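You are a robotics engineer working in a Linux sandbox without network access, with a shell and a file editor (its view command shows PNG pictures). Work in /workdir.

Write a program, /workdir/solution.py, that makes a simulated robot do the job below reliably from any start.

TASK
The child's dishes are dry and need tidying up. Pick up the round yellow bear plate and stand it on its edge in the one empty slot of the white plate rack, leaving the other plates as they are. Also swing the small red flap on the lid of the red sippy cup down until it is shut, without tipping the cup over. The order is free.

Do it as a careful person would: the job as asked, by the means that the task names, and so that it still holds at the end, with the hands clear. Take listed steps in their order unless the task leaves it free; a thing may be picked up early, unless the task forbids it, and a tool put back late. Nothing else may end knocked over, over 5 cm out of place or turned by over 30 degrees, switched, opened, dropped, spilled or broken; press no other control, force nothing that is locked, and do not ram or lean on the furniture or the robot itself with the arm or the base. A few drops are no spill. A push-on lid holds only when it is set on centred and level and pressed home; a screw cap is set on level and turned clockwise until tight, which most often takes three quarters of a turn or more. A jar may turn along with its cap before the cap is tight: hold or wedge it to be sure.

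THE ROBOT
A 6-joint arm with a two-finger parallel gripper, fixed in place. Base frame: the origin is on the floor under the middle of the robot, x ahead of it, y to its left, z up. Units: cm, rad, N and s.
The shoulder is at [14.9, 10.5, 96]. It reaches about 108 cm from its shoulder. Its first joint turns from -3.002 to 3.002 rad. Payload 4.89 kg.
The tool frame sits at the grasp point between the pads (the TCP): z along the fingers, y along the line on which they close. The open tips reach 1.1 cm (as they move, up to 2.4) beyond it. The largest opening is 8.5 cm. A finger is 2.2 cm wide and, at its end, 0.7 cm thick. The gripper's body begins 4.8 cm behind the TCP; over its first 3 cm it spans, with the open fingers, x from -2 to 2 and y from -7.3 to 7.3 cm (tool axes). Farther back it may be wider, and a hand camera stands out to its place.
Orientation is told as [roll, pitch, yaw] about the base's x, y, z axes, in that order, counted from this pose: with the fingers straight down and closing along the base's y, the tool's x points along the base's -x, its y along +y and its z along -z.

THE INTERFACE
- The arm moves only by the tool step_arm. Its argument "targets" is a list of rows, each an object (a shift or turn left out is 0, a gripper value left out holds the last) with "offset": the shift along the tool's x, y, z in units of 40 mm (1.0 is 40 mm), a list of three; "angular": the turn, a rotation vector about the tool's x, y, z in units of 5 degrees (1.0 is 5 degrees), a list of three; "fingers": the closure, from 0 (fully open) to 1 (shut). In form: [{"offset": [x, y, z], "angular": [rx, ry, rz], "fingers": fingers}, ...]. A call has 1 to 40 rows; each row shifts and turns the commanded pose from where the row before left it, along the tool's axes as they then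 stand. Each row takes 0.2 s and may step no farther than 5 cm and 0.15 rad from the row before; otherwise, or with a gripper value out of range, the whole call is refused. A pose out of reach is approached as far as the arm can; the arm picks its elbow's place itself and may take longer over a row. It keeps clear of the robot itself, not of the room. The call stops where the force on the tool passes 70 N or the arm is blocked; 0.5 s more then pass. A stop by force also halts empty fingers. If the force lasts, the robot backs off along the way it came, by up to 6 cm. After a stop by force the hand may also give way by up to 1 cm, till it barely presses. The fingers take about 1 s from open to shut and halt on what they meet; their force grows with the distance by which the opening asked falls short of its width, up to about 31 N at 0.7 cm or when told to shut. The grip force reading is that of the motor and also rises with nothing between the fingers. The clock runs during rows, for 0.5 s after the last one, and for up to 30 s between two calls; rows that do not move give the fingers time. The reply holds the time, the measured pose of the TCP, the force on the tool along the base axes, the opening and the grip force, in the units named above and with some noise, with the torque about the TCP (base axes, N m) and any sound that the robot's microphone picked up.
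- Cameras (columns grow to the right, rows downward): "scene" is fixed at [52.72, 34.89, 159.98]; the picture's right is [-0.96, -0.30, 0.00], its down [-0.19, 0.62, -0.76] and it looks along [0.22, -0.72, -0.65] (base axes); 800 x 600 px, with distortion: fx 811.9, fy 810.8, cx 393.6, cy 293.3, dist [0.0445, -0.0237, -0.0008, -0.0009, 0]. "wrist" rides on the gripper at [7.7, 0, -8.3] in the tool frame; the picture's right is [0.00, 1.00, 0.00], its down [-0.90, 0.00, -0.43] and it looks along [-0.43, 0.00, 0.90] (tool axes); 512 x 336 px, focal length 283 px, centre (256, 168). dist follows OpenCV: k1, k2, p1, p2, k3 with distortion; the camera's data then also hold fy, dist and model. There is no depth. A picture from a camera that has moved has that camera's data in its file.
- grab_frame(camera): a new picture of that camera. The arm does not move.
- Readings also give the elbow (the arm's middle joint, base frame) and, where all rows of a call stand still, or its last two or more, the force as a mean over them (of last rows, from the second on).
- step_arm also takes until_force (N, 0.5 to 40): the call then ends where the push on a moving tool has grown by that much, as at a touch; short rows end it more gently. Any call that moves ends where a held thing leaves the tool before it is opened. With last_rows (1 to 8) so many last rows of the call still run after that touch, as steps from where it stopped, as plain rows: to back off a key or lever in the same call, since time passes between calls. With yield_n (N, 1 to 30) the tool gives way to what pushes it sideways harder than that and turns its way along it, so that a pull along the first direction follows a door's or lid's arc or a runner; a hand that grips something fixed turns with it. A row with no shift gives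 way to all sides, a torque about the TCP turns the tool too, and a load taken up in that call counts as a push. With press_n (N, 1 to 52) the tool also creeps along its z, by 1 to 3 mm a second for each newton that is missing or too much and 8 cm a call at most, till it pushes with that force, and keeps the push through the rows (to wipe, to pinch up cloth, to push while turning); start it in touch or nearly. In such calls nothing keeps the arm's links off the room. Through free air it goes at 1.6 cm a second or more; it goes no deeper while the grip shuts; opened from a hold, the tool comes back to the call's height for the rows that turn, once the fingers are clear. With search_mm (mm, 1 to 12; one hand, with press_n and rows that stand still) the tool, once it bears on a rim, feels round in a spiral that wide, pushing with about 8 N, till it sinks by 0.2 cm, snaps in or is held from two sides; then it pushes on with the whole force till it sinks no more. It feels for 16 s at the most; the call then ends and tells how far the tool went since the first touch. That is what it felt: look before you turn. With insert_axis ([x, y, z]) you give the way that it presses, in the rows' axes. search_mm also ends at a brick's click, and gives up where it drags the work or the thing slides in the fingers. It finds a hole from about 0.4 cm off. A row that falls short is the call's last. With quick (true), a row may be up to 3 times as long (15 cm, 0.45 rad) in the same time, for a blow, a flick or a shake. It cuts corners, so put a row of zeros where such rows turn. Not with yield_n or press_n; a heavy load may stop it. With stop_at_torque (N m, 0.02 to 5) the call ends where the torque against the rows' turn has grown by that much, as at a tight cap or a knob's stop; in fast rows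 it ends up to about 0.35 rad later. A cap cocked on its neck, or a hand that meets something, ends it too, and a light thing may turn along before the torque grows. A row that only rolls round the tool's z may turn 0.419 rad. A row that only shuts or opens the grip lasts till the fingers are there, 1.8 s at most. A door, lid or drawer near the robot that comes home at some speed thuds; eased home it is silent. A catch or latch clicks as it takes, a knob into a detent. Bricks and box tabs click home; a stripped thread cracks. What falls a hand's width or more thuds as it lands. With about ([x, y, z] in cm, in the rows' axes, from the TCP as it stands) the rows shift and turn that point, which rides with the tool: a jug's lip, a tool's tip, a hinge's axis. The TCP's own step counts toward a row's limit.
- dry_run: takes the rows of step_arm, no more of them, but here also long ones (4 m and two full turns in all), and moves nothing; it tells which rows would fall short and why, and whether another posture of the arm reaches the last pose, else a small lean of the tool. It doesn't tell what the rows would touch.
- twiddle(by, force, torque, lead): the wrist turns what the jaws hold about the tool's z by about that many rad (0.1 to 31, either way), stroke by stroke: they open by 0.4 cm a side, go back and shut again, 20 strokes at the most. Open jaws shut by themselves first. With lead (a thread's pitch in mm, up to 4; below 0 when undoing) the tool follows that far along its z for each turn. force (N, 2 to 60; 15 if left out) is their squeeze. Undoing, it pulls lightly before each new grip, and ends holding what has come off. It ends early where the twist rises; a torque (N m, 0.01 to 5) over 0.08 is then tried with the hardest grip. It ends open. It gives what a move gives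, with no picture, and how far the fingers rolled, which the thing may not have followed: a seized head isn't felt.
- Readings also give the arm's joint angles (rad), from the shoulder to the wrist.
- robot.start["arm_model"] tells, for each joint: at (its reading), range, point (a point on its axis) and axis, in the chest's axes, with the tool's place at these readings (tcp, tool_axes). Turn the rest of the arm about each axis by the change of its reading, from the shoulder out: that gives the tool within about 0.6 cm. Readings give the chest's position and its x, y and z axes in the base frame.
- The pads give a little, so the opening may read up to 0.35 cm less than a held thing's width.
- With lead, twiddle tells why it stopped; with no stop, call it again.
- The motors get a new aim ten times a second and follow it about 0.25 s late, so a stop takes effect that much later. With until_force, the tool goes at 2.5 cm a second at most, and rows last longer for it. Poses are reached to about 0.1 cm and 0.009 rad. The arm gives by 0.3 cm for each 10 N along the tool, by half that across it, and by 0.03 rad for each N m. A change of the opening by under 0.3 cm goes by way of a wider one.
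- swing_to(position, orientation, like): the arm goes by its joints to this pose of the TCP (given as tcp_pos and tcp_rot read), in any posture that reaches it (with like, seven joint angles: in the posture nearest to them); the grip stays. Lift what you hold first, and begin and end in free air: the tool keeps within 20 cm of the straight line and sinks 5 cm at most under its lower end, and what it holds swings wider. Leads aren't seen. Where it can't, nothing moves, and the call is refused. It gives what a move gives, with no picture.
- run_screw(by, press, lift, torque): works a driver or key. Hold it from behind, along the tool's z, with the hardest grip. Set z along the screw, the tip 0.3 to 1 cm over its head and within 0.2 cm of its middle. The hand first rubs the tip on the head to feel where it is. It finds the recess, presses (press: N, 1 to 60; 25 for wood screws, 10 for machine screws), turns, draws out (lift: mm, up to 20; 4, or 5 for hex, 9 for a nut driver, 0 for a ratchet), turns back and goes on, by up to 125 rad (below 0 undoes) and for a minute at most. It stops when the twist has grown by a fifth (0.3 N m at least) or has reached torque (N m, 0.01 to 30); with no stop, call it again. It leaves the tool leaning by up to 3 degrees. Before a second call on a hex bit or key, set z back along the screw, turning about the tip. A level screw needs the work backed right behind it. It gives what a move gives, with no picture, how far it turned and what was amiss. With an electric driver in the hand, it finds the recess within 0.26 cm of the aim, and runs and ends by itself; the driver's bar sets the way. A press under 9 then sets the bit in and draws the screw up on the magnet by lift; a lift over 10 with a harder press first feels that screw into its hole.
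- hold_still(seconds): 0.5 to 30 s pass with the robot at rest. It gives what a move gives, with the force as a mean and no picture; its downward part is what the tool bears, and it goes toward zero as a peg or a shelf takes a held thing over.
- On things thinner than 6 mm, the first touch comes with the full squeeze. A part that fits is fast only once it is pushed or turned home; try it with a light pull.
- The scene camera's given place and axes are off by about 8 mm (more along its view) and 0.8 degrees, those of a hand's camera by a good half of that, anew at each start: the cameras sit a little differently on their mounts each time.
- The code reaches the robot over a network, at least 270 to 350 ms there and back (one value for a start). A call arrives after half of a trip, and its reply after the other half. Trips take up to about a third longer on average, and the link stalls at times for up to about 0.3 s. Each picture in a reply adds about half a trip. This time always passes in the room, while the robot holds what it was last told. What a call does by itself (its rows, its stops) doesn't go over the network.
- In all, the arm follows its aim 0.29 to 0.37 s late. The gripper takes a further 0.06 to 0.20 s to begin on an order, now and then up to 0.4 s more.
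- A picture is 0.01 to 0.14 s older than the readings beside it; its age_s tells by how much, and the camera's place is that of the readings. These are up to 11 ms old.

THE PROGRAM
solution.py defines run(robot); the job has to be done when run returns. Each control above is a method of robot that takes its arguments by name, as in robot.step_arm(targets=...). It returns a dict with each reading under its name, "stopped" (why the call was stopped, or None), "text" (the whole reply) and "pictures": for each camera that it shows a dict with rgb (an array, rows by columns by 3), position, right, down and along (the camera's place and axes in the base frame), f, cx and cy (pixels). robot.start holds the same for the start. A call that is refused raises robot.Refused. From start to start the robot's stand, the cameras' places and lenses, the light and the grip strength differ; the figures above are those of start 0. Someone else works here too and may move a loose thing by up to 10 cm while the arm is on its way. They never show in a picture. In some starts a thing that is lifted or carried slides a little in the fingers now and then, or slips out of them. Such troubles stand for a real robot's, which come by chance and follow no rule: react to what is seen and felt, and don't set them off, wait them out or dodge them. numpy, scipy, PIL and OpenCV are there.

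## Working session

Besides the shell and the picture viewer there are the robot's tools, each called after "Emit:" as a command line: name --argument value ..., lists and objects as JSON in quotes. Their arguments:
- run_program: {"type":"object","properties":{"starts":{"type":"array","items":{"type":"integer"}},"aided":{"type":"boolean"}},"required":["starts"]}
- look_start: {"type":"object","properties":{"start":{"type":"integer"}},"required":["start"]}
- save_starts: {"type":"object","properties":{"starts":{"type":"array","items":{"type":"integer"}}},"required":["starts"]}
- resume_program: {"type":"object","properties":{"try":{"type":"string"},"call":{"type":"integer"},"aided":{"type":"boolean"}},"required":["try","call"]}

Start 0 reads:
time_s: 0.0
tcp_pos: [51.85, -21.31, 121.24]
tcp_rot: [0.0, 0.0, 0.0]
contact_force: [-0.1, 0.3, 0.2]
wrist_torque: [-0.03, -0.01, 0.01]
width: 8.54
grasp_force: 0.1
joint angles: [-0.703, 0.003, 0.0, 1.389, 1.393, 1.571, -0.703]
elbow: [6.49, 0.38, 138.74]
chest position: [0.0, 0.0, 95.99]
chest axes: [[1.0, 0.0, 0.0], [0.0, 1.0, 0.0], [0.0, 0.0, 1.0]]
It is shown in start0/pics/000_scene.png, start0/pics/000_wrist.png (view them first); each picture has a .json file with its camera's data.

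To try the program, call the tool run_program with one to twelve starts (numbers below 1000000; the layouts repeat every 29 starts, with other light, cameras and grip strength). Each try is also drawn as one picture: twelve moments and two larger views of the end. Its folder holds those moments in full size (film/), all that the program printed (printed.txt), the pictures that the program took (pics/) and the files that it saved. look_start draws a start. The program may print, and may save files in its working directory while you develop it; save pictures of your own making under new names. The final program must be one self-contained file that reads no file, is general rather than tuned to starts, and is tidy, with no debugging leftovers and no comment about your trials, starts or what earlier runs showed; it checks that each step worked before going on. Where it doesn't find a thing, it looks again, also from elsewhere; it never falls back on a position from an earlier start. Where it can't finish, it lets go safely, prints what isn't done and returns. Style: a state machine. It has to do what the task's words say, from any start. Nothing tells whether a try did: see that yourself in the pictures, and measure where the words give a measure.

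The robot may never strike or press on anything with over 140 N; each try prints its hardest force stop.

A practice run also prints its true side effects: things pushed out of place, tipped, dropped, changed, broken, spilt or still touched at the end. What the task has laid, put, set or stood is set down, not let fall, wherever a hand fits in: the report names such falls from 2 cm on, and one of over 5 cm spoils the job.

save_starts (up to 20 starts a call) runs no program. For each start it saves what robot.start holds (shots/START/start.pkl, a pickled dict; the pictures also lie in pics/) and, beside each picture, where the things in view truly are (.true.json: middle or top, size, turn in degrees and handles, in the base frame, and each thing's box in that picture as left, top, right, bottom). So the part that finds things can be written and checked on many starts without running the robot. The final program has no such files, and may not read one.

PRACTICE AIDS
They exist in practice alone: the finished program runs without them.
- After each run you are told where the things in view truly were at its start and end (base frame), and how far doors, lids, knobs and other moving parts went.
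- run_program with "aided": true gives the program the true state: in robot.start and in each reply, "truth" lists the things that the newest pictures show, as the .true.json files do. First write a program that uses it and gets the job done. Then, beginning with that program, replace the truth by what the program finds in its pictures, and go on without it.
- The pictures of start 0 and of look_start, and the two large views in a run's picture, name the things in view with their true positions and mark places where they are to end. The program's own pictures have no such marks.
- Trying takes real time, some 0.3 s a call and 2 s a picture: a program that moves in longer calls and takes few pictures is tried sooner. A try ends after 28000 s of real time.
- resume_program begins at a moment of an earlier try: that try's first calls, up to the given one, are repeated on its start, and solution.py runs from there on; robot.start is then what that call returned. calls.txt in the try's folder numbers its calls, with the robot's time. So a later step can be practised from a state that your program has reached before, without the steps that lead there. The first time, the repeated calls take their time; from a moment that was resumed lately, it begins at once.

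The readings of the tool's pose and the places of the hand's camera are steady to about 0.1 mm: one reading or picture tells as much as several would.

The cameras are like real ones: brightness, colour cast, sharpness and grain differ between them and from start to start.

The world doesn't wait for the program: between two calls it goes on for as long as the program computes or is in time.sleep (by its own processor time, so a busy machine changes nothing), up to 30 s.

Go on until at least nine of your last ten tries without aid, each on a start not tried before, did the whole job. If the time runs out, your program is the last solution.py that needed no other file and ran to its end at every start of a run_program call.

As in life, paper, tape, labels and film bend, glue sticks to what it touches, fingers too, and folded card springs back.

```bash
cd /workdir; ls -laR . | head -50; cat start0/pics/*.json; nproc; free -g; python3 -c "import cv2, scipy, numpy; print(cv2.__version__, scipy.__version__, numpy.__version__)"; pip list 2>/dev/null
```

```text
.:
total 16
drwxr-xr-x  4 agent agent 4096 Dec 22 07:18 .
drwxr-xr-x 22 root  root  4096 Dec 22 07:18 ..
drwxr-xr-x  2 agent agent 4096 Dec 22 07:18 pics
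drwxr-xr-x  3 agent agent 4096 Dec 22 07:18 start0

./pics:
total 8
drwxr-xr-x 2 agent agent 4096 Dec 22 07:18 .
drwxr-xr-x 4 agent agent 4096 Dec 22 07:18 ..

./start0:
total 12
drwxr-xr-x 3 agent agent 4096 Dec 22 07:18 .
drwxr-xr-x 4 agent agent 4096 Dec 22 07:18 ..
drwxr-xr-x 2 agent agent 4096 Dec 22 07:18 pics

./start0/pics:
total 936
drwxr-xr-x 2 agent agent   4096 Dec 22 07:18 .
drwxr-xr-x 3 agent agent   4096 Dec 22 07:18 ..
-rw-r--r-- 1 agent agent    276 Jan  1  1970 000_scene.json
-rw-r--r-- 1 agent agent 702472 Jan  1  1970 000_scene.png
-rw-r--r-- 1 agent agent    196 Jan  1  1970 000_wrist.json
-rw-r--r-- 1 agent agent 235559 Jan  1  1970 000_wrist.png
{"position": [52.72, 34.89, 159.98], "right": [-0.9553, -0.2957, 0.0], "down": [-0.1929, 0.6232, -0.7579], "along": [0.2241, -0.724, -0.6523], "f": 811.9, "cx": 393.6, "cy": 293.3, "fy": 810.8, "dist": [0.0445, -0.0237, -0.0008, -0.0009, 0], "model": "radial", "age_s": 0.132}{"position": [44.16, -21.33, 129.61], "right": [0.0005, 1.0, -0.0004], "down": [0.9032, -0.0003, 0.4294], "along": [0.4294, -0.0005, -0.9032], "f": 282.8, "cx": 256.0, "cy": 168.0, "age_s": 0.135}2
               total        used        free      shared  buff/cache   available
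Mem:               3           0           3           0           0           3
Swap:              0           0           0
4.12.0 1.16.1 2.3.5
```

View /workdir/start0/pics/000_scene.png

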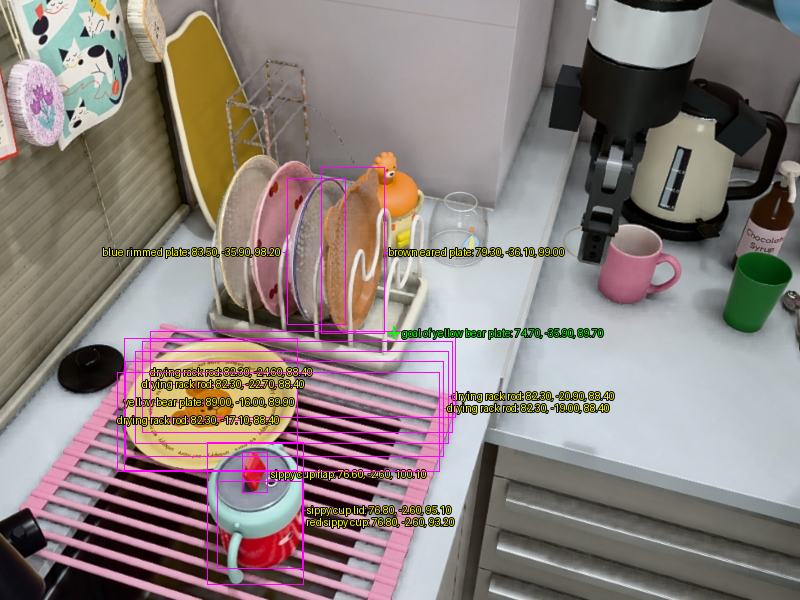

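View /workdir/start0/pics/000_wrist.png

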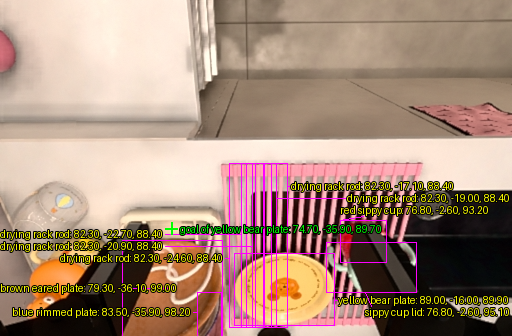

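Emit:
save_starts --starts '[0,1,2,3,4,5,6,7,8,9,10,11,12,13,14,15,16,17,18,19]'

```text
shots/0: start.pkl, pics/000_scene.true.json, pics/000_wrist.true.json
shots/1: start.pkl, pics/000_scene.true.json, pics/000_wrist.true.json
shots/2: start.pkl, 
shots/3: start.pkl, pics/000_scene.true.json, pics/000_wrist.true.json
shots/4: start.pkl, pics/000_scene.true.json, pics/000_wrist.true.json
shots/5: start.pkl, pics/000_scene.true.json, pics/000_wrist.true.json
shots/6: start.pkl, pics/000_scene.true.json, pics/000_wrist.true.json
shots/7: start.pkl, pics/000_scene.true.json, pics/000_wrist.true.json
shots/8: start.pkl, pics/000_scene.true.json, pics/000_wrist.true.json
shots/9: start.pkl, pics/000_scene.true.json, pics/000_wrist.true.json
shots/10: start.pkl, pics/000_scene.true.json, pics/000_wrist.true.json
shots/11: start.pkl, 
shots/12: start.pkl, pics/000_scene.true.json, pics/000_wrist.true.json
shots/13: start.pkl, pics/000_scene.true.json, pics/000_wrist.true.json
shots/14: start.pkl, pics/000_scene.true.json, pics/000_wrist.true.json
shots/15: start.pkl, pics/000_scene.true.json, pics/000_wrist.true.json
shots/16: start.pkl, pics/000_scene.true.json, pics/000_wrist.true.json
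shots/17: start.pkl, pics/000_scene.true.json, pics/000_wrist.true.json
shots/18: start.pkl, pics/000_scene.true.json, pics/000_wrist.true.json
shots/19: start.pkl, 
```

```bash
cd /workdir; ls -R shots/0 shots/2; cat shots/0/pics/000_scene.true.json; echo; python3 -c "
import pickle
d=pickle.load(open('shots/0/start.pkl','rb'))
for k,v in d.items():
    if k=='pictures':
        for c,p in v.items():
            print(c,{a:(b if a!='rgb' else b.shape) for a,b in p.items()})
    else: print(k,v)
"
```

```text
shots/0:
pics
start.pkl

shots/0/pics:
000_scene.json
000_scene.png
000_scene.true.json
000_wrist.json
000_wrist.png
000_wrist.true.json

shots/2:
pics
start.pkl

shots/2/pics:
000_scene.json
000_scene.png
000_wrist.json
000_wrist.png
{"time_s": 0.0, "things": [{"name": "yellow bear plate", "centre": [89.0, -16.0, 89.9], "size": [19.1, 18.6, 2.2], "yaw": -90.0, "tilt": 0, "foot_top_z": [88.8, 91.0], "box": [124, 338, 297, 470]}, {"name": "front plate rack slot", "top": [74.7, -35.9, 89.7], "size": [20.0, 3.6], "yaw": -90.0}, {"name": "sippy cup flap", "centre": [76.6, -2.6, 100.1], "handles": [[77.1, -2.6, 101.5]], "moves": "turns", "axis": [-0.07, 1.0, 0.0], "pivot": [76.2, -2.7, 99.2], "now": 110.0, "shut_open": [0.0, 120.0], "box": [242, 452, 267, 492]}, {"name": "brown eared plate", "centre": [79.3, -36.1, 99.0], "size": [19.1, 19.3, 2.2], "yaw": -90.0, "tilt": 82, "foot_top_z": [89.3, 108.7], "box": [321, 167, 384, 333]}, {"name": "sippy cup lid", "centre": [76.8, -2.6, 95.1], "size": [14.0, 8.8, 7.3], "yaw": -86.0, "tilt": 0, "foot_top_z": [91.5, 98.7], "box": [207, 442, 303, 584]}, {"name": "blue rimmed plate", "centre": [83.5, -35.9, 98.2], "size": [17.8, 17.8, 2.2], "yaw": -90.0, "tilt": 83, "foot_top_z": [89.3, 107.2], "box": [287, 178, 345, 324]}, {"name":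 "red sippy cup", "centre": [76.8, -2.6, 93.2], "size": [7.9, 7.7, 8.8], "yaw": -86.0, "tilt": 0, "foot_top_z": [88.8, 97.6], "box": [217, 481, 302, 568]}, {"name": "drying rack rod", "centre": [82.3, -20.9, 88.4], "moves": "turns", "axis": [-1.0, 0.0, 0.0], "pivot": [82.3, -19.9, 88.4], "now": -0.0, "shut_open": [-60.0, 75.0], "box": [135, 351, 448, 443]}, {"name": "drying rack rod", "centre": [82.3, -22.7, 88.4], "moves": "turns", "axis": [-1.0, 0.0, 0.0], "pivot": [82.3, -21.8, 88.4], "now": 0.0, "shut_open": [-60.0, 75.0], "box": [142, 341, 452, 432]}, {"name": "drying rack rod", "centre": [82.3, -19.0, 88.4], "moves": "turns", "axis": [-1.0, 0.0, 0.0], "pivot": [82.3, -18.1, 88.4], "now": 0.0, "shut_open": [-60.0, 75.0], "box": [125, 361, 443, 456]}, {"name": "drying rack rod", "centre": [82.3, -24.6, 88.4], "moves": "turns", "axis": [-1.0, 0.0, 0.0], "pivot": [82.3, -23.6, 88.4], "now": 0.0, "shut_open": [-60.0, 75.0], "box": [150, 331, 455, 417]}, {"name": "drying rack rod", "centre": [82.3, -17.1, 88.4], "moves": "turns", "axis": [-1.0, 0.0, 0.0], "pivot": [82.3, -16.2, 88.4], "now": -0.0, "shut_open": [-60.0, 75.0], "box": [117, 372, 439, 471]}]}
stopped None
text time_s: 0.0
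tcp_pos: [51.85, -21.31, 121.24]
tcp_rot: [0.0, 0.0, 0.0]
contact_force: [-0.1, 0.3, 0.2]
wrist_torque: [-0.03, -0.01, 0.01]
width: 8.54
grasp_force: 0.1
joint angles: [-0.703, 0.003, 0.0, 1.389, 1.393, 1.571, -0.703]
elbow: [6.49, 0.38, 138.74]
chest position: [0.0, 0.0, 95.99]
chest axes: [[1.0, 0.0, 0.0], [0.0, 1.0, 0.0], [0.0, 0.0, 1.0]]
time_s 0.0
tcp_pos [51.85, -21.31, 121.24]
tcp_rot [0.0, 0.0, 0.0]
contact_force [-0.1, 0.3, 0.2]
wrist_torque [-0.03, -0.01, 0.01]
width 8.54
grasp_force 0.1
joint angles [-0.703, 0.003, 0.0, 1.389, 1.393, 1.571, -0.703]
elbow [6.49, 0.38, 138.74]
chest position [0.0, 0.0, 95.99]
chest axes [[1.0, 0.0, 0.0], [0.0, 1.0, 0.0], [0.0, 0.0, 1.0]]
scene {'position': array([ 52.72,  34.89, 159.98]), 'right': array([-0.9553, -0.2957,  0.    ]), 'down': array([-0.1929,  0.6232, -0.7579]), 'along': array([ 0.2241, -0.724 , -0.6523]), 'f': 811.9, 'cx': 393.6, 'cy': 293.3, 'fy': 810.8, 'dist': array([ 0.0445, -0.0237, -0.0008, -0.0009,  0.    ]), 'model': 'radial', 'age_s': 0.132, 'rgb': (600, 800, 3)}
wrist {'position': array([ 44.16, -21.33, 129.61]), 'right': array([ 5.e-04,  1.e+00, -4.e-04]), 'down': array([ 9.032e-01, -3.000e-04,  4.294e-01]), 'along': array([ 4.294e-01, -5.000e-04, -9.032e-01]), 'f': 282.8, 'cx': 256.0, 'cy': 168.0, 'age_s': 0.135, 'rgb': (336, 512, 3)}
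arm_model {'at': [-0.70319, 0.00384, 0.0, 1.38911, 1.39312, 1.5708, -0.70319], 'range': [[-2.96706, 2.96706], [-1.65806, 1.95477], [0.0, 0.0], [0.03491, 2.86234], [-1.15192, 4.76475], [-2.96706, 2.96706], [-3.05433, 3.05433]], 'point': [[6.0, 0.0, 0.0], [14.92, 10.53, 0.0], [14.92, 10.53, 0.0], [6.58, 0.43, 42.5], [36.01, -24.52, 49.43], [44.22, -14.84, 49.43], [51.85, -21.3, 39.43]], 'axis': [[0.0, 0.0, 1.0], [0.6466, 0.7628, 0.0], [0.0, 0.0, 0.0], [0.6466, 0.7628, 0.0], [-0.6466, -0.7628, 0.0], [-0.7628, 0.6466, -0.0001], [0.0001, 0.0, -1.0]], 'slides': [False, False, False, False, False, False, False], 'tcp': [51.85, -21.3, 25.23], 'tool_axes': [[-1.0, 0.0, -0.0001], [0.0, 1.0, 0.0], [0.0001, 0.0, -1.0]]}
```

Emit:
save_starts --starts '[20,21,22,23,24,25,26,27,28,29,30,31,32,33,34,35,36,37,38,39]'

```text
shots/20: start.pkl, pics/000_scene.true.json, pics/000_wrist.true.json
shots/21: start.pkl, pics/000_scene.true.json, pics/000_wrist.true.json
shots/22: start.pkl, pics/000_scene.true.json, pics/000_wrist.true.json
shots/23: start.pkl, pics/000_scene.true.json, pics/000_wrist.true.json
shots/24: start.pkl, pics/000_scene.true.json, pics/000_wrist.true.json
shots/25: start.pkl, pics/000_scene.true.json, pics/000_wrist.true.json
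shots/26: start.pkl, pics/000_scene.true.json, pics/000_wrist.true.json
shots/27: start.pkl, pics/000_scene.true.json, pics/000_wrist.true.json
shots/28: start.pkl, pics/000_scene.true.json, pics/000_wrist.true.json
shots/29: start.pkl, pics/000_scene.true.json, pics/000_wrist.true.json
shots/30: start.pkl, pics/000_scene.true.json, pics/000_wrist.true.json
shots/31: start.pkl, pics/000_scene.true.json, pics/000_wrist.true.json
shots/32: start.pkl, 
shots/33: start.pkl, pics/000_scene.true.json, pics/000_wrist.true.json
shots/34: start.pkl, pics/000_scene.true.json, pics/000_wrist.true.json
shots/35: start.pkl, pics/000_scene.true.json, pics/000_wrist.true.json
shots/36: start.pkl, pics/000_scene.true.json, pics/000_wrist.true.json
shots/37: start.pkl, 
shots/38: start.pkl, pics/000_scene.true.json, pics/000_wrist.true.json
shots/39: start.pkl, pics/000_scene.true.json, pics/000_wrist.true.json
```

```bash
cd /workdir; mkdir -p tmp; cat > tools.py <<'E'
import pickle, json, os, numpy as np, cv2
def load(s): return pickle.load(open(f'/workdir/shots/{s}/start.pkl','rb'))
def truth(s):
    T={}
    for c in ('scene','wrist'):
        p=f'/workdir/shots/{s}/pics/000_{c}.true.json'
        if os.path.exists(p):
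            for t in json.load(open(p))['things']:
                T.setdefault(t['name'],t)
    return T
def sheet(ims,cols,path,scale=1.0,labels=None):
    h=max(i.shape[0] for i in ims); w=max(i.shape[1] for i in ims)
    rows=(len(ims)+cols-1)//cols
    out=np.zeros((rows*h,cols*w,3),np.uint8)
    for k,i in enumerate(ims):
        i=np.ascontiguousarray(i).copy()
        if labels: cv2.putText(i,str(labels[k]),(5,25),0,0.9,(0,255,0),2)
        out[k//cols*h:k//cols*h+i.shape[0],k%cols*w:k%cols*w+i.shape[1]]=i
    if scale!=1: out=cv2.resize(out,None,fx=scale,fy=scale,interpolation=cv2.INTER_AREA if scale<1 else cv2.INTER_CUBIC)
    cv2.imwrite(path,out[:,:,::-1])
E
python3 -c "
from tools import *
for s in range(40):
    d=load(s);T=truth(s)
    print(s,'tcp',d['tcp_pos'],d['tcp_rot'],'ch',d['chest position'],'cam',d['pictures']['scene']['position'],d['pictures']['scene']['f'],d['pictures']['wrist']['f'])
    for n in ['yellow bear plate','front plate rack slot','red sippy cup','sippy cup flap']:
        if n in T:
            t=T[n];print('    ',n[:12],t.get('centre',t.get('top')),t.get('yaw',t.get('axis')),t.get('now',''),t.get('size',''))
    o=[n for n in T if n not in ['yellow bear plate','front plate rack slot','red sippy cup','sippy cup flap','drying rack rod','sippy cup lid','brown eared plate','blue rimmed plate']]
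    if o:print('     other',o)
sheet([load(s)['pictures']['scene']['rgb'] for s in range(12)],4,'tmp/a.png',0.6,list(range(12)))
sheet([load(s)['pictures']['scene']['rgb'] for s in range(12,24)],4,'tmp/b.png',0.6,list(range(12,24)))
"
```

```text
0 tcp [51.85, -21.31, 121.24] [0.0, 0.0, 0.0] ch [0.0, 0.0, 95.99] cam [ 52.72  34.89 159.98] 811.9 282.8
     yellow bear  [89.0, -16.0, 89.9] -90.0  [19.1, 18.6, 2.2]
     front plate  [74.7, -35.9, 89.7] -90.0  [20.0, 3.6]
     red sippy cu [76.8, -2.6, 93.2] -86.0  [7.9, 7.7, 8.8]
     sippy cup fl [76.6, -2.6, 100.1] [-0.07, 1.0, 0.0] 110.0 
1 tcp [45.92, 11.88, 123.02] [0.0, -0.001, 0.0] ch [-0.0, 0.01, 96.01] cam [ 73.32  60.16 202.91] 811.9 282.8
     yellow bear  [94.0, -11.0, 89.9] -90.0  [19.1, 18.6, 2.2]
     front plate  [79.7, -30.9, 89.7] -90.0  [20.0, 3.6]
     sippy cup fl [81.6, 2.4, 100.1] [-0.07, 1.0, 0.0] 110.0 
2 tcp [50.33, -25.53, 123.57] [0.0, 0.0, 0.0] ch [0.02, -0.0, 95.99] cam [ 54.21  32.86 167.7 ] 811.9 282.8
3 tcp [40.96, -30.03, 117.88] [0.0, 0.0, 0.0] ch [0.02, -0.01, 95.99] cam [ 50.6   64.02 178.06] 811.9 282.8
     yellow bear  [89.0, -16.0, 89.9] -90.0  [19.1, 18.6, 2.2]
     front plate  [74.7, -35.9, 89.7] -90.0  [20.0, 3.6]
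     sippy cup fl [76.6, -2.6, 100.1] [-0.07, 1.0, 0.0] 110.0 
4 tcp [45.35, -24.55, 125.37] [0.0, 0.0, 0.0] ch [-0.01, 0.0, 96.01] cam [ 68.55  45.89 153.26] 811.9 282.8
     yellow bear  [94.0, -11.0, 89.9] -90.0  [19.1, 18.6, 2.2]
     front plate  [79.7, -30.9, 89.7] -90.0  [20.0, 3.6]
     sippy cup fl [81.6, 2.4, 100.1] [-0.07, 1.0, 0.0] 110.0 
5 tcp [53.72, -16.01, 120.79] [0.0, -0.002, 0.0] ch [-0.0, 0.01, 96.0] cam [ 42.9   40.07 155.63] 811.9 282.8
     yellow bear  [84.0, -11.0, 89.9] -90.0  [19.1, 18.6, 2.2]
     front plate  [69.7, -30.9, 89.7] -90.0  [20.0, 3.6]
     red sippy cu [71.8, 2.4, 93.2] -86.0  [7.9, 7.7, 8.8]
     sippy cup fl [71.6, 2.4, 100.1] [-0.07, 1.0, 0.0] 110.0 
     other ['pink scalloped plate']
6 tcp [47.13, 5.48, 124.21] [0.0, 0.0, 0.0] ch [0.0, 0.0, 95.99] cam [ 59.93  39.87 164.86] 811.9 282.8
     yellow bear  [89.0, -16.0, 89.9] -90.0  [19.1, 18.6, 2.2]
     front plate  [74.7, -35.9, 89.7] -90.0  [20.0, 3.6]
     red sippy cu [76.8, -2.6, 93.2] -86.0  [7.9, 7.7, 8.8]
     sippy cup fl [76.6, -2.6, 100.1] [-0.07, 1.0, 0.0] 110.0 
7 tcp [56.6, -15.59, 115.75] [0.0, 0.0, 0.0] ch [0.02, -0.0, 95.99] cam [ 41.67  35.8  153.41] 811.9 282.8
     yellow bear  [94.0, -11.0, 89.9] -90.0  [19.1, 18.6, 2.2]
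     front plate  [79.7, -30.9, 89.7] -90.0  [20.0, 3.6]
     red sippy cu [81.8, 2.4, 93.2] -86.0  [7.9, 7.7, 8.8]
     sippy cup fl [81.6, 2.4, 100.1] [-0.07, 1.0, 0.0] 110.0 
     other ['roll-up drying rack']
8 tcp [43.3, 19.36, 121.4] [0.002, 0.0, 0.0] ch [0.01, 0.0, 96.0] cam [ 53.28  50.26 165.78] 811.9 282.8
     yellow bear  [84.0, -11.0, 89.9] -90.0  [19.1, 18.6, 2.2]
     front plate  [69.7, -30.9, 89.7] -90.0  [20.0, 3.6]
     red sippy cu [71.8, 2.4, 93.2] -86.0  [7.9, 7.7, 8.8]
     sippy cup fl [71.6, 2.4, 100.1] [-0.07, 1.0, 0.0] 110.0 
9 tcp [37.56, -27.09, 125.34] [0.0, 0.0, 0.0] ch [-0.0, 0.01, 96.0] cam [ 55.92  33.38 163.46] 811.9 282.8
     yellow bear  [89.0, -16.0, 89.9] -90.0  [19.1, 18.6, 2.2]
     front plate  [74.7, -35.9, 89.7] -90.0  [20.0, 3.6]
     sippy cup fl [76.6, -2.6, 100.1] [-0.07, 1.0, 0.0] 110.0 
10 tcp [39.18, 29.8, 117.52] [0.0, 0.0, 0.0] ch [0.0, -0.01, 96.01] cam [ 58.74  55.13 176.93] 735.3 282.8
     yellow bear  [94.0, -11.0, 89.9] -90.0  [19.1, 18.6, 2.2]
     front plate  [79.7, -30.9, 89.7] -90.0  [20.0, 3.6]
     sippy cup fl [81.6, 2.4, 100.1] [-0.07, 1.0, 0.0] 110.0 
11 tcp [39.11, -45.3, 116.45] [0.0, 0.0, 0.0] ch [-0.01, 0.01, 96.0] cam [ 42.54  40.97 157.76] 811.9 282.8
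12 tcp [47.53, 28.71, 120.73] [0.0, -0.002, 0.0] ch [0.0, -0.02, 96.0] cam [ 67.61  66.   159.61] 811.9 282.8
     yellow bear  [89.0, -16.0, 89.9] -90.0  [19.1, 18.6, 2.2]
     front plate  [74.7, -35.9, 89.7] -90.0  [20.0, 3.6]
     sippy cup fl [76.6, -2.6, 100.1] [-0.07, 1.0, 0.0] 110.0 
     other ['heater temperature dial']
13 tcp [31.55, -30.71, 115.05] [-0.002, 0.0, 0.002] ch [-0.01, -0.0, 95.99] cam [ 56.96  40.29 167.48] 794.3 282.8
     yellow bear  [94.0, -11.0, 89.9] -90.0  [19.1, 18.6, 2.2]
     sippy cup fl [81.6, 2.4, 100.1] [-0.07, 1.0, 0.0] 110.0 
     other ['plastic cup', 'syrup pump']
14 tcp [47.01, 6.29, 125.14] [-0.001, 0.0, 0.0] ch [0.01, -0.0, 95.99] cam [ 56.08  34.48 168.03] 811.9 282.8
     yellow bear  [84.0, -11.0, 89.9] -90.0  [19.1, 18.6, 2.2]
     front plate  [69.7, -30.9, 89.7] -90.0  [20.0, 3.6]
     red sippy cu [71.8, 2.4, 93.2] -86.0  [7.9, 7.7, 8.8]
     sippy cup fl [71.6, 2.4, 100.1] [-0.07, 1.0, 0.0] 110.0 
     other ['tap spout']
15 tcp [46.37, -9.82, 122.8] [-0.002, 0.0, 0.0] ch [-0.01, -0.0, 96.02] cam [ 80.59  29.51 167.27] 811.9 282.8
     yellow bear  [89.0, -16.0, 89.9] -90.0  [19.1, 18.6, 2.2]
     front plate  [74.7, -35.9, 89.7] -90.0  [20.0, 3.6]
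     red sippy cu [76.8, -2.6, 93.2] -86.0  [7.9, 7.7, 8.8]
     sippy cup fl [76.6, -2.6, 100.1] [-0.07, 1.0, 0.0] 110.0 
16 tcp [44.32, -34.28, 122.52] [0.0, 0.0, 0.0] ch [0.01, -0.0, 96.0] cam [ 72.44  44.92 158.67] 811.9 282.8
     yellow bear  [94.0, -11.0, 89.9] -90.0  [19.1, 18.6, 2.2]
     front plate  [79.7, -30.9, 89.7] -90.0  [20.0, 3.6]
     sippy cup fl [81.6, 2.4, 100.1] [-0.07, 1.0, 0.0] 110.0 
17 tcp [59.44, -15.25, 115.4] [0.0, 0.0, 0.0] ch [0.0, 0.0, 95.98] cam [ 57.26  28.79 171.53] 811.9 282.8
     yellow bear  [84.0, -11.0, 89.9] -90.0  [19.1, 18.6, 2.2]
     front plate  [69.7, -30.9, 89.7] -90.0  [20.0, 3.6]
     red sippy cu [71.8, 2.4, 93.2] -86.0  [7.9, 7.7, 8.8]
     sippy cup fl [71.6, 2.4, 100.1] [-0.07, 1.0, 0.0] 110.0 
     other ['pink scalloped plate']
18 tcp [50.8, -23.66, 120.47] [0.0, 0.0, 0.0] ch [-0.01, -0.0, 96.02] cam [ 33.84  32.51 150.63] 811.9 282.8
     yellow bear  [89.0, -16.0, 89.9] -90.0  [19.1, 18.6, 2.2]
     front plate  [74.7, -35.9, 89.7] -90.0  [20.0, 3.6]
     red sippy cu [76.8, -2.6, 93.2] -86.0  [7.9, 7.7, 8.8]
     sippy cup fl [76.6, -2.6, 100.1] [-0.07, 1.0, 0.0] 110.0 
     other ['pink scalloped plate']
19 tcp [46.91, -30.65, 121.66] [0.0, 0.0, 0.0] ch [-0.01, 0.01, 96.0] cam [ 70.89  26.29 171.2 ] 811.9 282.8
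20 tcp [55.2, -13.11, 121.37] [0.0, 0.0, 0.0] ch [-0.02, 0.01, 96.0] cam [ 42.93  41.37 154.64] 811.9 282.8
     yellow bear  [84.0, -11.0, 89.9] -90.0  [19.1, 18.6, 2.2]
     front plate  [69.7, -30.9, 89.7] -90.0  [20.0, 3.6]
     red sippy cu [71.8, 2.4, 93.2] -86.0  [7.9, 7.7, 8.8]
     sippy cup fl [71.6, 2.4, 100.1] [-0.07, 1.0, 0.0] 110.0 
     other ['pink scalloped plate', 'roll-up drying rack']
21 tcp [45.21, 8.21, 120.53] [0.0, 0.0, 0.0] ch [0.02, 0.0, 96.01] cam [ 50.01  26.25 176.28] 811.9 282.8
     yellow bear  [94.0, -11.0, 89.9] -90.0  [19.1, 18.6, 2.2]
     front plate  [79.7, -30.9, 89.7] -90.0  [20.0, 3.6]
     sippy cup fl [81.6, 2.4, 100.1] [-0.07, 1.0, 0.0] 110.0 
22 tcp [56.06, -0.73, 114.81] [0.0, 0.0, 0.0] ch [-0.01, 0.0, 96.01] cam [ 89.2   24.51 172.21] 811.9 282.8
     yellow bear  [84.0, -11.0, 89.9] -90.0  [19.1, 18.6, 2.2]
     front plate  [69.7, -30.9, 89.7] -90.0  [20.0, 3.6]
     red sippy cu [71.8, 2.4, 93.2] -86.0  [7.9, 7.7, 8.8]
     sippy cup fl [71.6, 2.4, 100.1] [-0.07, 1.0, 0.0] 110.0 
     other ['roll-up drying rack']
23 tcp [45.22, 17.76, 121.76] [0.0, 0.0, 0.0] ch [0.0, 0.02, 95.98] cam [ 57.58  48.79 168.77] 811.9 282.8
     yellow bear  [94.0, -11.0, 89.9] -90.0  [19.1, 18.6, 2.2]
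     front plate  [79.7, -30.9, 89.7] -90.0  [20.0, 3.6]
     sippy cup fl [81.6, 2.4, 100.1] [-0.07, 1.0, 0.0] 110.0 
24 tcp [52.98, -18.34, 116.68] [0.0, -0.002, -0.002] ch [-0.0, 0.0, 95.99] cam [ 52.78  44.56 154.87] 811.9 282.8
     yellow bear  [84.0, -11.0, 89.9] -90.0  [19.1, 18.6, 2.2]
     front plate  [69.7, -30.9, 89.7] -90.0  [20.0, 3.6]
     red sippy cu [71.8, 2.4, 93.2] -86.0  [7.9, 7.7, 8.8]
     sippy cup fl [71.6, 2.4, 100.1] [-0.07, 1.0, 0.0] 110.0 
     other ['pink scalloped plate']
25 tcp [36.14, 25.72, 124.1] [0.0, 0.0, 0.0] ch [-0.01, -0.01, 96.02] cam [ 58.82  62.98 169.09] 809.1 282.8
     yellow bear  [94.0, -11.0, 89.9] -90.0  [19.1, 18.6, 2.2]
     front plate  [79.7, -30.9, 89.7] -90.0  [20.0, 3.6]
     sippy cup fl [81.6, 2.4, 100.1] [-0.07, 1.0, 0.0] 110.0 
26 tcp [46.94, -19.89, 122.65] [-0.002, 0.0, 0.0] ch [-0.0, 0.01, 96.0] cam [ 45.93  36.56 161.54] 811.9 282.8
     yellow bear  [84.0, -11.0, 89.9] -90.0  [19.1, 18.6, 2.2]
     front plate  [69.7, -30.9, 89.7] -90.0  [20.0, 3.6]
     red sippy cu [71.8, 2.4, 93.2] -86.0  [7.9, 7.7, 8.8]
     sippy cup fl [71.6, 2.4, 100.1] [-0.07, 1.0, 0.0] 110.0 
     other ['pink scalloped plate']
27 tcp [51.33, -19.91, 121.27] [0.0, 0.0, 0.0] ch [0.01, 0.01, 96.02] cam [ 59.98  61.32 187.5 ] 811.9 282.8
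     yellow bear  [94.0, -11.0, 89.9] -90.0  [19.1, 18.6, 2.2]
     front plate  [79.7, -30.9, 89.7] -90.0  [20.0, 3.6]
     sippy cup fl [81.6, 2.4, 100.1] [-0.07, 1.0, 0.0] 110.0 
28 tcp [47.67, 9.94, 121.9] [0.0, 0.0, 0.0] ch [-0.01, 0.0, 95.99] cam [ 57.49  66.51 187.48] 811.9 282.8
     yellow bear  [84.0, -11.0, 89.9] -90.0  [19.1, 18.6, 2.2]
     front plate  [69.7, -30.9, 89.7] -90.0  [20.0, 3.6]
     red sippy cu [71.8, 2.4, 93.2] -86.0  [7.9, 7.7, 8.8]
     sippy cup fl [71.6, 2.4, 100.1] [-0.07, 1.0, 0.0] 110.0 
     other ['tap spout']
29 tcp [42.06, 21.92, 120.69] [0.0, 0.0, 0.0] ch [0.0, -0.01, 95.99] cam [ 44.36  36.33 179.22] 811.9 282.8
     yellow bear  [89.0, -16.0, 89.9] -90.0  [19.1, 18.6, 2.2]
     front plate  [74.7, -35.9, 89.7] -90.0  [20.0, 3.6]
     sippy cup fl [76.6, -2.6, 100.1] [-0.07, 1.0, 0.0] 110.0 
30 tcp [45.41, 32.85, 116.37] [0.0, 0.0, 0.0] ch [0.02, 0.01, 95.99] cam [ 56.78  50.87 179.27] 811.9 282.8
     yellow bear  [94.0, -11.0, 89.9] -90.0  [19.1, 18.6, 2.2]
     sippy cup fl [81.6, 2.4, 100.1] [-0.07, 1.0, 0.0] 110.0 
31 tcp [50.28, 2.47, 114.99] [0.0, 0.0, 0.0] ch [0.01, 0.0, 96.0] cam [ 48.97  45.08 151.88] 811.9 282.8
     yellow bear  [84.0, -11.0, 89.9] -90.0  [19.1, 18.6, 2.2]
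     front plate  [69.7, -30.9, 89.7] -90.0  [20.0, 3.6]
     red sippy cu [71.8, 2.4, 93.2] -86.0  [7.9, 7.7, 8.8]
     sippy cup fl [71.6, 2.4, 100.1] [-0.07, 1.0, 0.0] 110.0 
     other ['roll-up drying rack']
32 tcp [44.24, -32.73, 118.86] [0.0, 0.0, 0.0] ch [-0.01, 0.01, 96.0] cam [ 76.26  26.81 168.97] 811.9 282.8
33 tcp [45.94, 17.73, 114.72] [-0.001, 0.0, 0.0] ch [-0.01, -0.01, 95.98] cam [ 54.56  56.32 156.01] 811.9 282.8
     yellow bear  [94.0, -11.0, 89.9] -90.0  [19.1, 18.6, 2.2]
     red sippy cu [81.8, 2.4, 93.2] -86.0  [7.9, 7.7, 8.8]
     sippy cup fl [81.6, 2.4, 100.1] [-0.07, 1.0, 0.0] 110.0 
34 tcp [55.96, -3.31, 119.06] [0.0, 0.0, 0.0] ch [-0.03, 0.01, 95.98] cam [ 60.8   44.59 156.82] 811.9 282.8
     yellow bear  [84.0, -11.0, 89.9] -90.0  [19.1, 18.6, 2.2]
     front plate  [69.7, -30.9, 89.7] -90.0  [20.0, 3.6]
     red sippy cu [71.8, 2.4, 93.2] -86.0  [7.9, 7.7, 8.8]
     sippy cup fl [71.6, 2.4, 100.1] [-0.07, 1.0, 0.0] 110.0 
     other ['roll-up drying rack']
35 tcp [54.73, -5.83, 121.39] [0.0, 0.0, 0.0] ch [-0.03, 0.01, 95.99] cam [ 66.09  66.72 180.54] 811.9 282.8
     yellow bear  [89.0, -16.0, 89.9] -90.0  [19.1, 18.6, 2.2]
     front plate  [74.7, -35.9, 89.7] -90.0  [20.0, 3.6]
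     red sippy cu [76.8, -2.6, 93.2] -86.0  [7.9, 7.7, 8.8]
     sippy cup fl [76.6, -2.6, 100.1] [-0.07, 1.0, 0.0] 110.0 
     other ['roll-up drying rack', 'tap spout']
36 tcp [44.4, -30.98, 125.21] [0.0, 0.0, 0.0] ch [-0.01, 0.01, 96.0] cam [ 39.2   39.59 152.5 ] 811.9 282.8
     yellow bear  [94.0, -11.0, 89.9] -90.0  [19.1, 18.6, 2.2]
     front plate  [79.7, -30.9, 89.7] -90.0  [20.0, 3.6]
     sippy cup fl [81.6, 2.4, 100.1] [-0.07, 1.0, 0.0] 110.0 
37 tcp [47.54, -29.68, 119.69] [0.0, 0.0, 0.0] ch [0.0, 0.01, 96.0] cam [ 54.36  34.7  166.11] 811.9 282.8
38 tcp [42.49, 20.15, 120.8] [0.0, -0.002, 0.0] ch [0.01, 0.0, 96.0] cam [ 64.21  53.21 167.42] 811.9 282.8
     yellow bear  [89.0, -16.0, 89.9] -90.0  [19.1, 18.6, 2.2]
     front plate  [74.7, -35.9, 89.7] -90.0  [20.0, 3.6]
     sippy cup fl [76.6, -2.6, 100.1] [-0.07, 1.0, 0.0] 110.0 
39 tcp [59.84, 4.84, 114.68] [0.0, 0.0, 0.0] ch [-0.0, -0.01, 96.01] cam [ 78.53  81.13 165.36] 811.9 282.8
     yellow bear  [94.0, -11.0, 89.9] -90.0  [19.1, 18.6, 2.2]
     front plate  [79.7, -30.9, 89.7] -90.0  [20.0, 3.6]
     red sippy cu [81.8, 2.4, 93.2] -86.0  [7.9, 7.7, 8.8]
     sippy cup fl [81.6, 2.4, 100.1] [-0.07, 1.0, 0.0] 110.0 
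     other ['roll-up drying rack']
```

View /workdir/tmp/a.png

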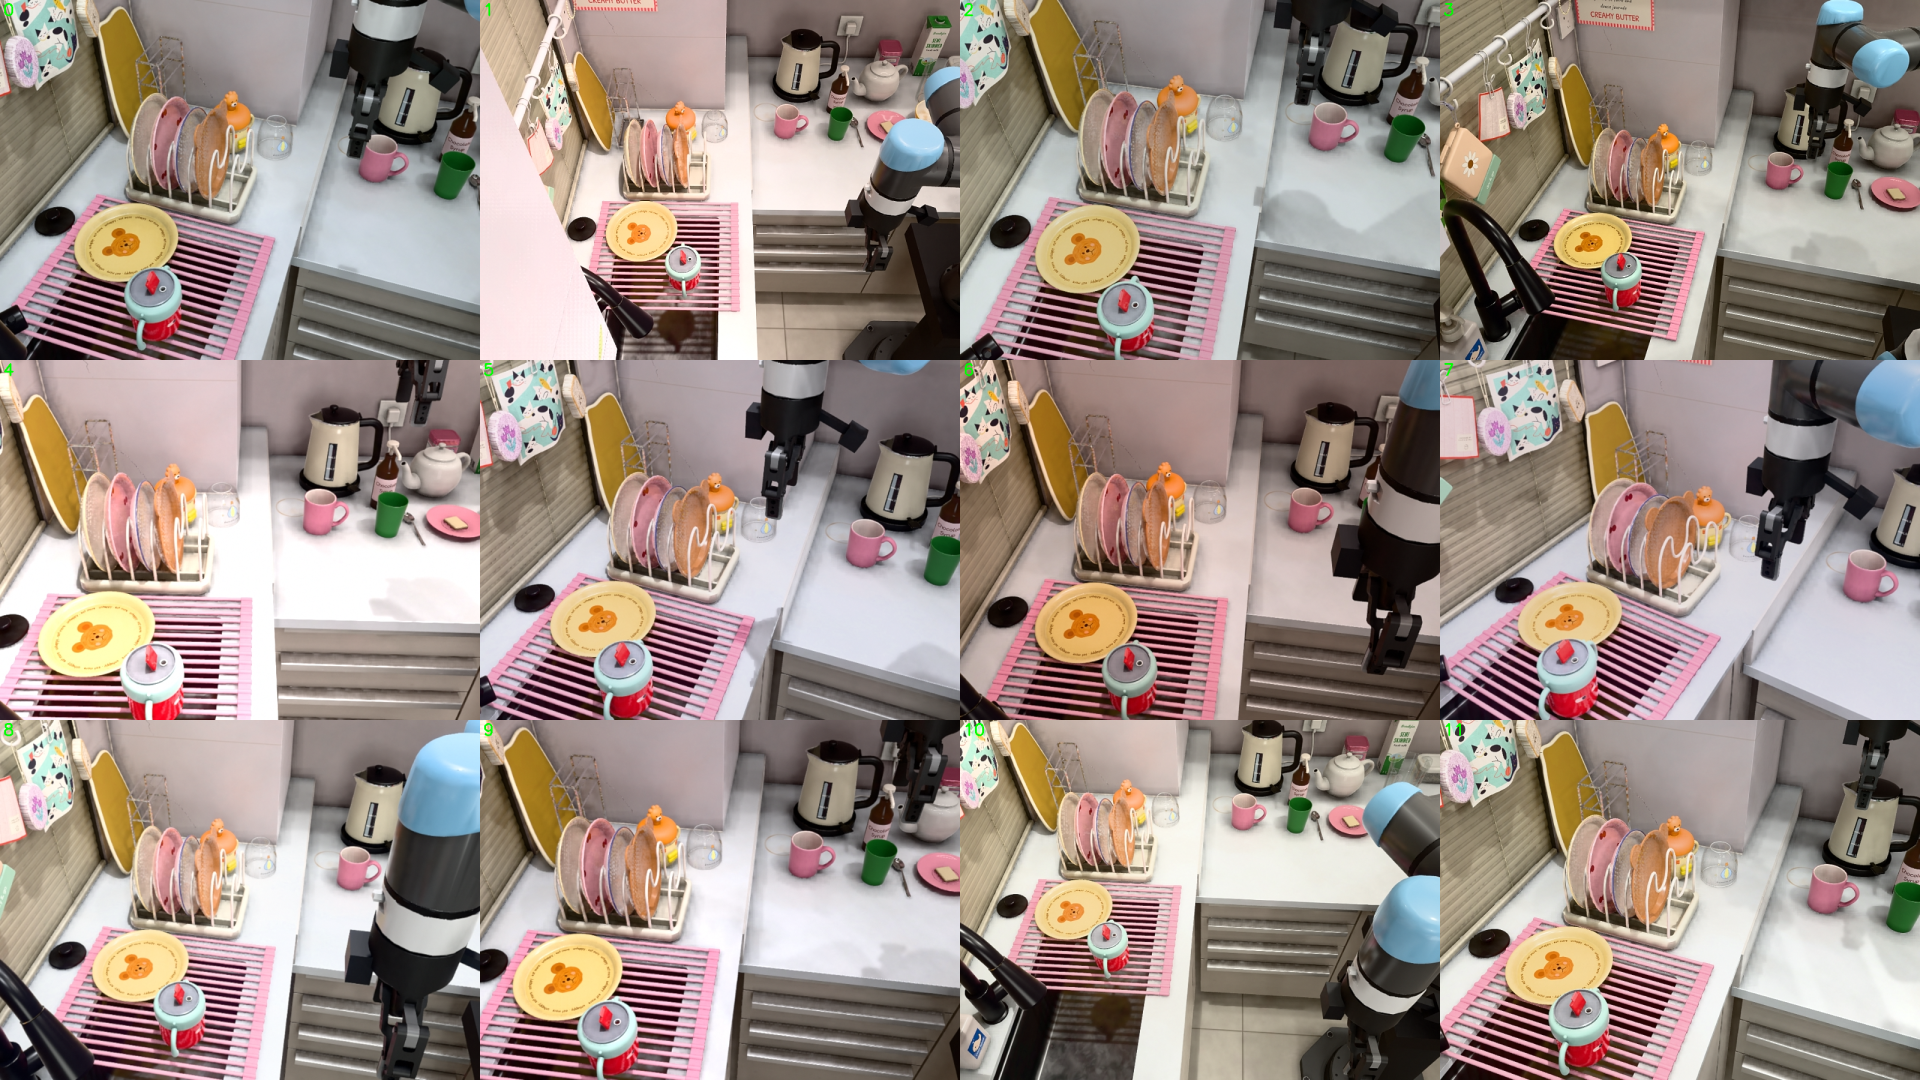

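```bash
cd /workdir; python3 -c "
from tools import *
sheet([load(s)['pictures']['wrist']['rgb'] for s in range(20)],4,'tmp/w.png',0.9,list(range(20)))
im=load(0)['pictures']['scene']['rgb']
im2=load(7)['pictures']['scene']['rgb']
im3=load(22)['pictures']['scene']['rgb']
sheet([im[130:600,80:480],im2[130:600,80:520]],2,'tmp/z.png',2.2)
sheet([im3],1,'tmp/z2.png',2)
T=json.load(open('shots/5/pics/000_scene.true.json'))
for t in T['things']: print(t)
T=json.load(open('shots/7/pics/000_wrist.true.json'))
for t in T['things']: print(t)
"
```

```text
{'name': 'yellow bear plate', 'centre': [84.0, -11.0, 89.9], 'size': [19.1, 18.6, 2.2], 'yaw': -90.0, 'tilt': 0, 'foot_top_z': [88.8, 91.0], 'box': [117, 368, 293, 495]}
{'name': 'front plate rack slot', 'top': [69.7, -30.9, 89.7], 'size': [20.0, 3.6], 'yaw': -90.0}
{'name': 'sippy cup flap', 'centre': [71.6, 2.4, 100.1], 'handles': [[72.1, 2.4, 101.5]], 'moves': 'turns', 'axis': [-0.07, 1.0, 0.0], 'pivot': [71.2, 2.3, 99.2], 'now': 110.0, 'shut_open': [0.0, 120.0], 'box': [224, 471, 250, 511]}
{'name': 'brown eared plate', 'centre': [74.3, -31.1, 99.0], 'size': [19.1, 19.3, 2.2], 'yaw': -90.0, 'tilt': 82, 'foot_top_z': [89.3, 108.7], 'box': [319, 199, 388, 364]}
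{'name': 'sippy cup lid', 'centre': [71.8, 2.4, 95.1], 'size': [14.0, 8.8, 7.3], 'yaw': -86.0, 'tilt': 0, 'foot_top_z': [91.5, 98.7], 'box': [188, 466, 289, 603]}
{'name': 'blue rimmed plate', 'centre': [78.5, -30.9, 98.2], 'size': [17.8, 17.8, 2.2], 'yaw': -90.0, 'tilt': 83, 'foot_top_z': [89.3, 107.2], 'box': [286, 209, 346, 355]}
{'name': 'red sippy cup', 'centre': [71.8, 2.4, 93.2], 'size': [7.9, 7.7, 8.8], 'yaw': -86.0, 'tilt': 0, 'foot_top_z': [88.8, 97.6], 'box': [200, 502, 289, 597]}
{'name': 'pink scalloped plate', 'centre': [82.9, -30.9, 99.0], 'size': [19.1, 19.1, 2.2], 'yaw': -91.0, 'tilt': 83, 'foot_top_z': [88.1, 109.8], 'box': [249, 192, 320, 348]}
{'name': 'drying rack rod', 'centre': [77.3, -15.9, 88.4], 'moves': 'turns', 'axis': [-1.0, 0.0, 0.0], 'pivot': [77.3, -14.9, 88.4], 'now': -0.0, 'shut_open': [-60.0, 75.0], 'box': [134, 380, 445, 477]}
{'name': 'drying rack rod', 'centre': [77.3, -17.7, 88.4], 'moves': 'turns', 'axis': [-1.0, 0.0, 0.0], 'pivot': [77.3, -16.8, 88.4], 'now': 0.0, 'shut_open': [-60.0, 75.0], 'box': [143, 370, 450, 465]}
{'name': 'drying rack rod', 'centre': [77.3, -14.0, 88.4], 'moves': 'turns', 'axis': [-1.0, 0.0, 0.0], 'pivot': [77.3, -13.1, 88.4], 'now': 0.0, 'shut_open': [-60.0, 75.0], 'box': [124, 390, 439, 489]}
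{'name': 'drying rack rod', 'centre': [77.3, -19.6, 88.4], 'moves': 'turns', 'axis': [-1.0, 0.0, 0.0], 'pivot': [77.3, -18.7, 88.4], 'now': 0.0, 'shut_open': [-60.0, 75.0], 'box': [151, 361, 454, 450]}
{'name': 'drying rack rod', 'centre': [77.3, -12.2, 88.4], 'moves': 'turns', 'axis': [-1.0, 0.0, 0.0], 'pivot': [77.3, -11.2, 88.4], 'now': -0.0, 'shut_open': [-60.0, 75.0], 'box': [115, 400, 435, 504]}
{'name': 'drying rack rod', 'centre': [77.3, -21.4, 88.4], 'moves': 'turns', 'axis': [-1.0, 0.0, 0.0], 'pivot': [77.3, -20.5, 88.4], 'now': -0.0, 'shut_open': [-60.0, 75.0], 'box': [159, 354, 458, 440]}
{'name': 'drying rack rod', 'centre': [77.3, -10.3, 88.4], 'moves': 'turns', 'axis': [-1.0, 0.0, 0.0], 'pivot': [77.3, -9.4, 88.4], 'now': 0.0, 'shut_open': [-60.0, 75.0], 'box': [105, 410, 430, 515]}
{'name': 'drying rack rod', 'centre': [77.3, -8.4, 88.4], 'moves': 'turns', 'axis': [-1.0, 0.0, 0.0], 'pivot': [77.3, -7.5, 88.4], 'now': -0.0, 'shut_open': [-60.0, 75.0], 'box': [95, 422, 424, 530]}
{'name': 'yellow bear plate', 'centre': [94.0, -11.0, 89.9], 'size': [19.1, 18.6, 2.2], 'yaw': -90.0, 'tilt': 0, 'foot_top_z': [88.8, 91.0], 'box': [226, 281, 337, 336]}
{'name': 'front plate rack slot', 'top': [79.7, -30.9, 89.7], 'size': [20.0, 3.6], 'yaw': -90.0}
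{'name': 'sippy cup flap', 'centre': [81.6, 2.4, 100.1], 'handles': [[82.1, 2.4, 101.5]], 'moves': 'turns', 'axis': [-0.07, 1.0, 0.0], 'pivot': [81.2, 2.3, 99.2], 'now': 110.0, 'shut_open': [0.0, 120.0]}
{'name': 'sippy cup lid', 'centre': [81.8, 2.4, 95.1], 'size': [14.0, 8.8, 7.3], 'yaw': -86.0, 'tilt': 0, 'foot_top_z': [91.5, 98.7], 'box': [329, 275, 432, 334]}
{'name': 'brown eared plate', 'centre': [84.3, -31.1, 99.0], 'size': [19.1, 19.3, 2.2], 'yaw': -90.0, 'tilt': 82, 'foot_top_z': [89.3, 108.7], 'box': [109, 265, 209, 336]}
{'name': 'red sippy cup', 'centre': [81.8, 2.4, 93.2], 'size': [7.9, 7.7, 8.8], 'yaw': -86.0, 'tilt': 0, 'foot_top_z': [88.8, 97.6], 'box': [345, 250, 358, 296]}
{'name': 'blue rimmed plate', 'centre': [88.5, -30.9, 98.2], 'size': [17.8, 17.8, 2.2], 'yaw': -90.0, 'tilt': 83, 'foot_top_z': [89.3, 107.2]}
{'name': 'drying rack rod', 'centre': [87.3, -15.9, 88.4], 'moves': 'turns', 'axis': [-1.0, 0.0, 0.0], 'pivot': [87.3, -14.9, 88.4], 'now': -0.0, 'shut_open': [-60.0, 75.0], 'box': [245, 181, 259, 288]}
{'name': 'drying rack rod', 'centre': [87.3, -14.0, 88.4], 'moves': 'turns', 'axis': [-1.0, 0.0, 0.0], 'pivot': [87.3, -13.1, 88.4], 'now': 0.0, 'shut_open': [-60.0, 75.0], 'box': [258, 181, 272, 284]}
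{'name': 'drying rack rod', 'centre': [87.3, -17.7, 88.4], 'moves': 'turns', 'axis': [-1.0, 0.0, 0.0], 'pivot': [87.3, -16.8, 88.4], 'now': 0.0, 'shut_open': [-60.0, 75.0], 'box': [232, 181, 246, 294]}
{'name': 'drying rack rod', 'centre': [87.3, -12.2, 88.4], 'moves': 'turns', 'axis': [-1.0, 0.0, 0.0], 'pivot': [87.3, -11.2, 88.4], 'now': -0.0, 'shut_open': [-60.0, 75.0], 'box': [271, 181, 285, 282]}
{'name': 'drying rack rod', 'centre': [87.3, -19.6, 88.4], 'moves': 'turns', 'axis': [-1.0, 0.0, 0.0], 'pivot': [87.3, -18.7, 88.4], 'now': 0.0, 'shut_open': [-60.0, 75.0], 'box': [219, 181, 234, 305]}
{'name': 'drying rack rod', 'centre': [87.3, -10.3, 88.4], 'moves': 'turns', 'axis': [-1.0, 0.0, 0.0], 'pivot': [87.3, -9.4, 88.4], 'now': 0.0, 'shut_open': [-60.0, 75.0], 'box': [284, 181, 298, 281]}
{'name': 'drying rack rod', 'centre': [87.3, -21.4, 88.4], 'moves': 'turns', 'axis': [-1.0, 0.0, 0.0], 'pivot': [87.3, -20.5, 88.4], 'now': -0.0, 'shut_open': [-60.0, 75.0], 'box': [209, 181, 226, 336]}
{'name': 'drying rack rod', 'centre': [87.3, -8.4, 88.4], 'moves': 'turns', 'axis': [-1.0, 0.0, 0.0], 'pivot': [87.3, -7.5, 88.4], 'now': -0.0, 'shut_open': [-60.0, 75.0], 'box': [295, 181, 312, 282]}
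{'name': 'roll-up drying rack', 'centre': [87.3, -6.6, 88.4], 'size': [0.7, 38.9, 0.8], 'yaw': -90.0, 'tilt': 0, 'foot_top_z': [88.0, 88.8], 'box': [306, 181, 325, 286]}
```

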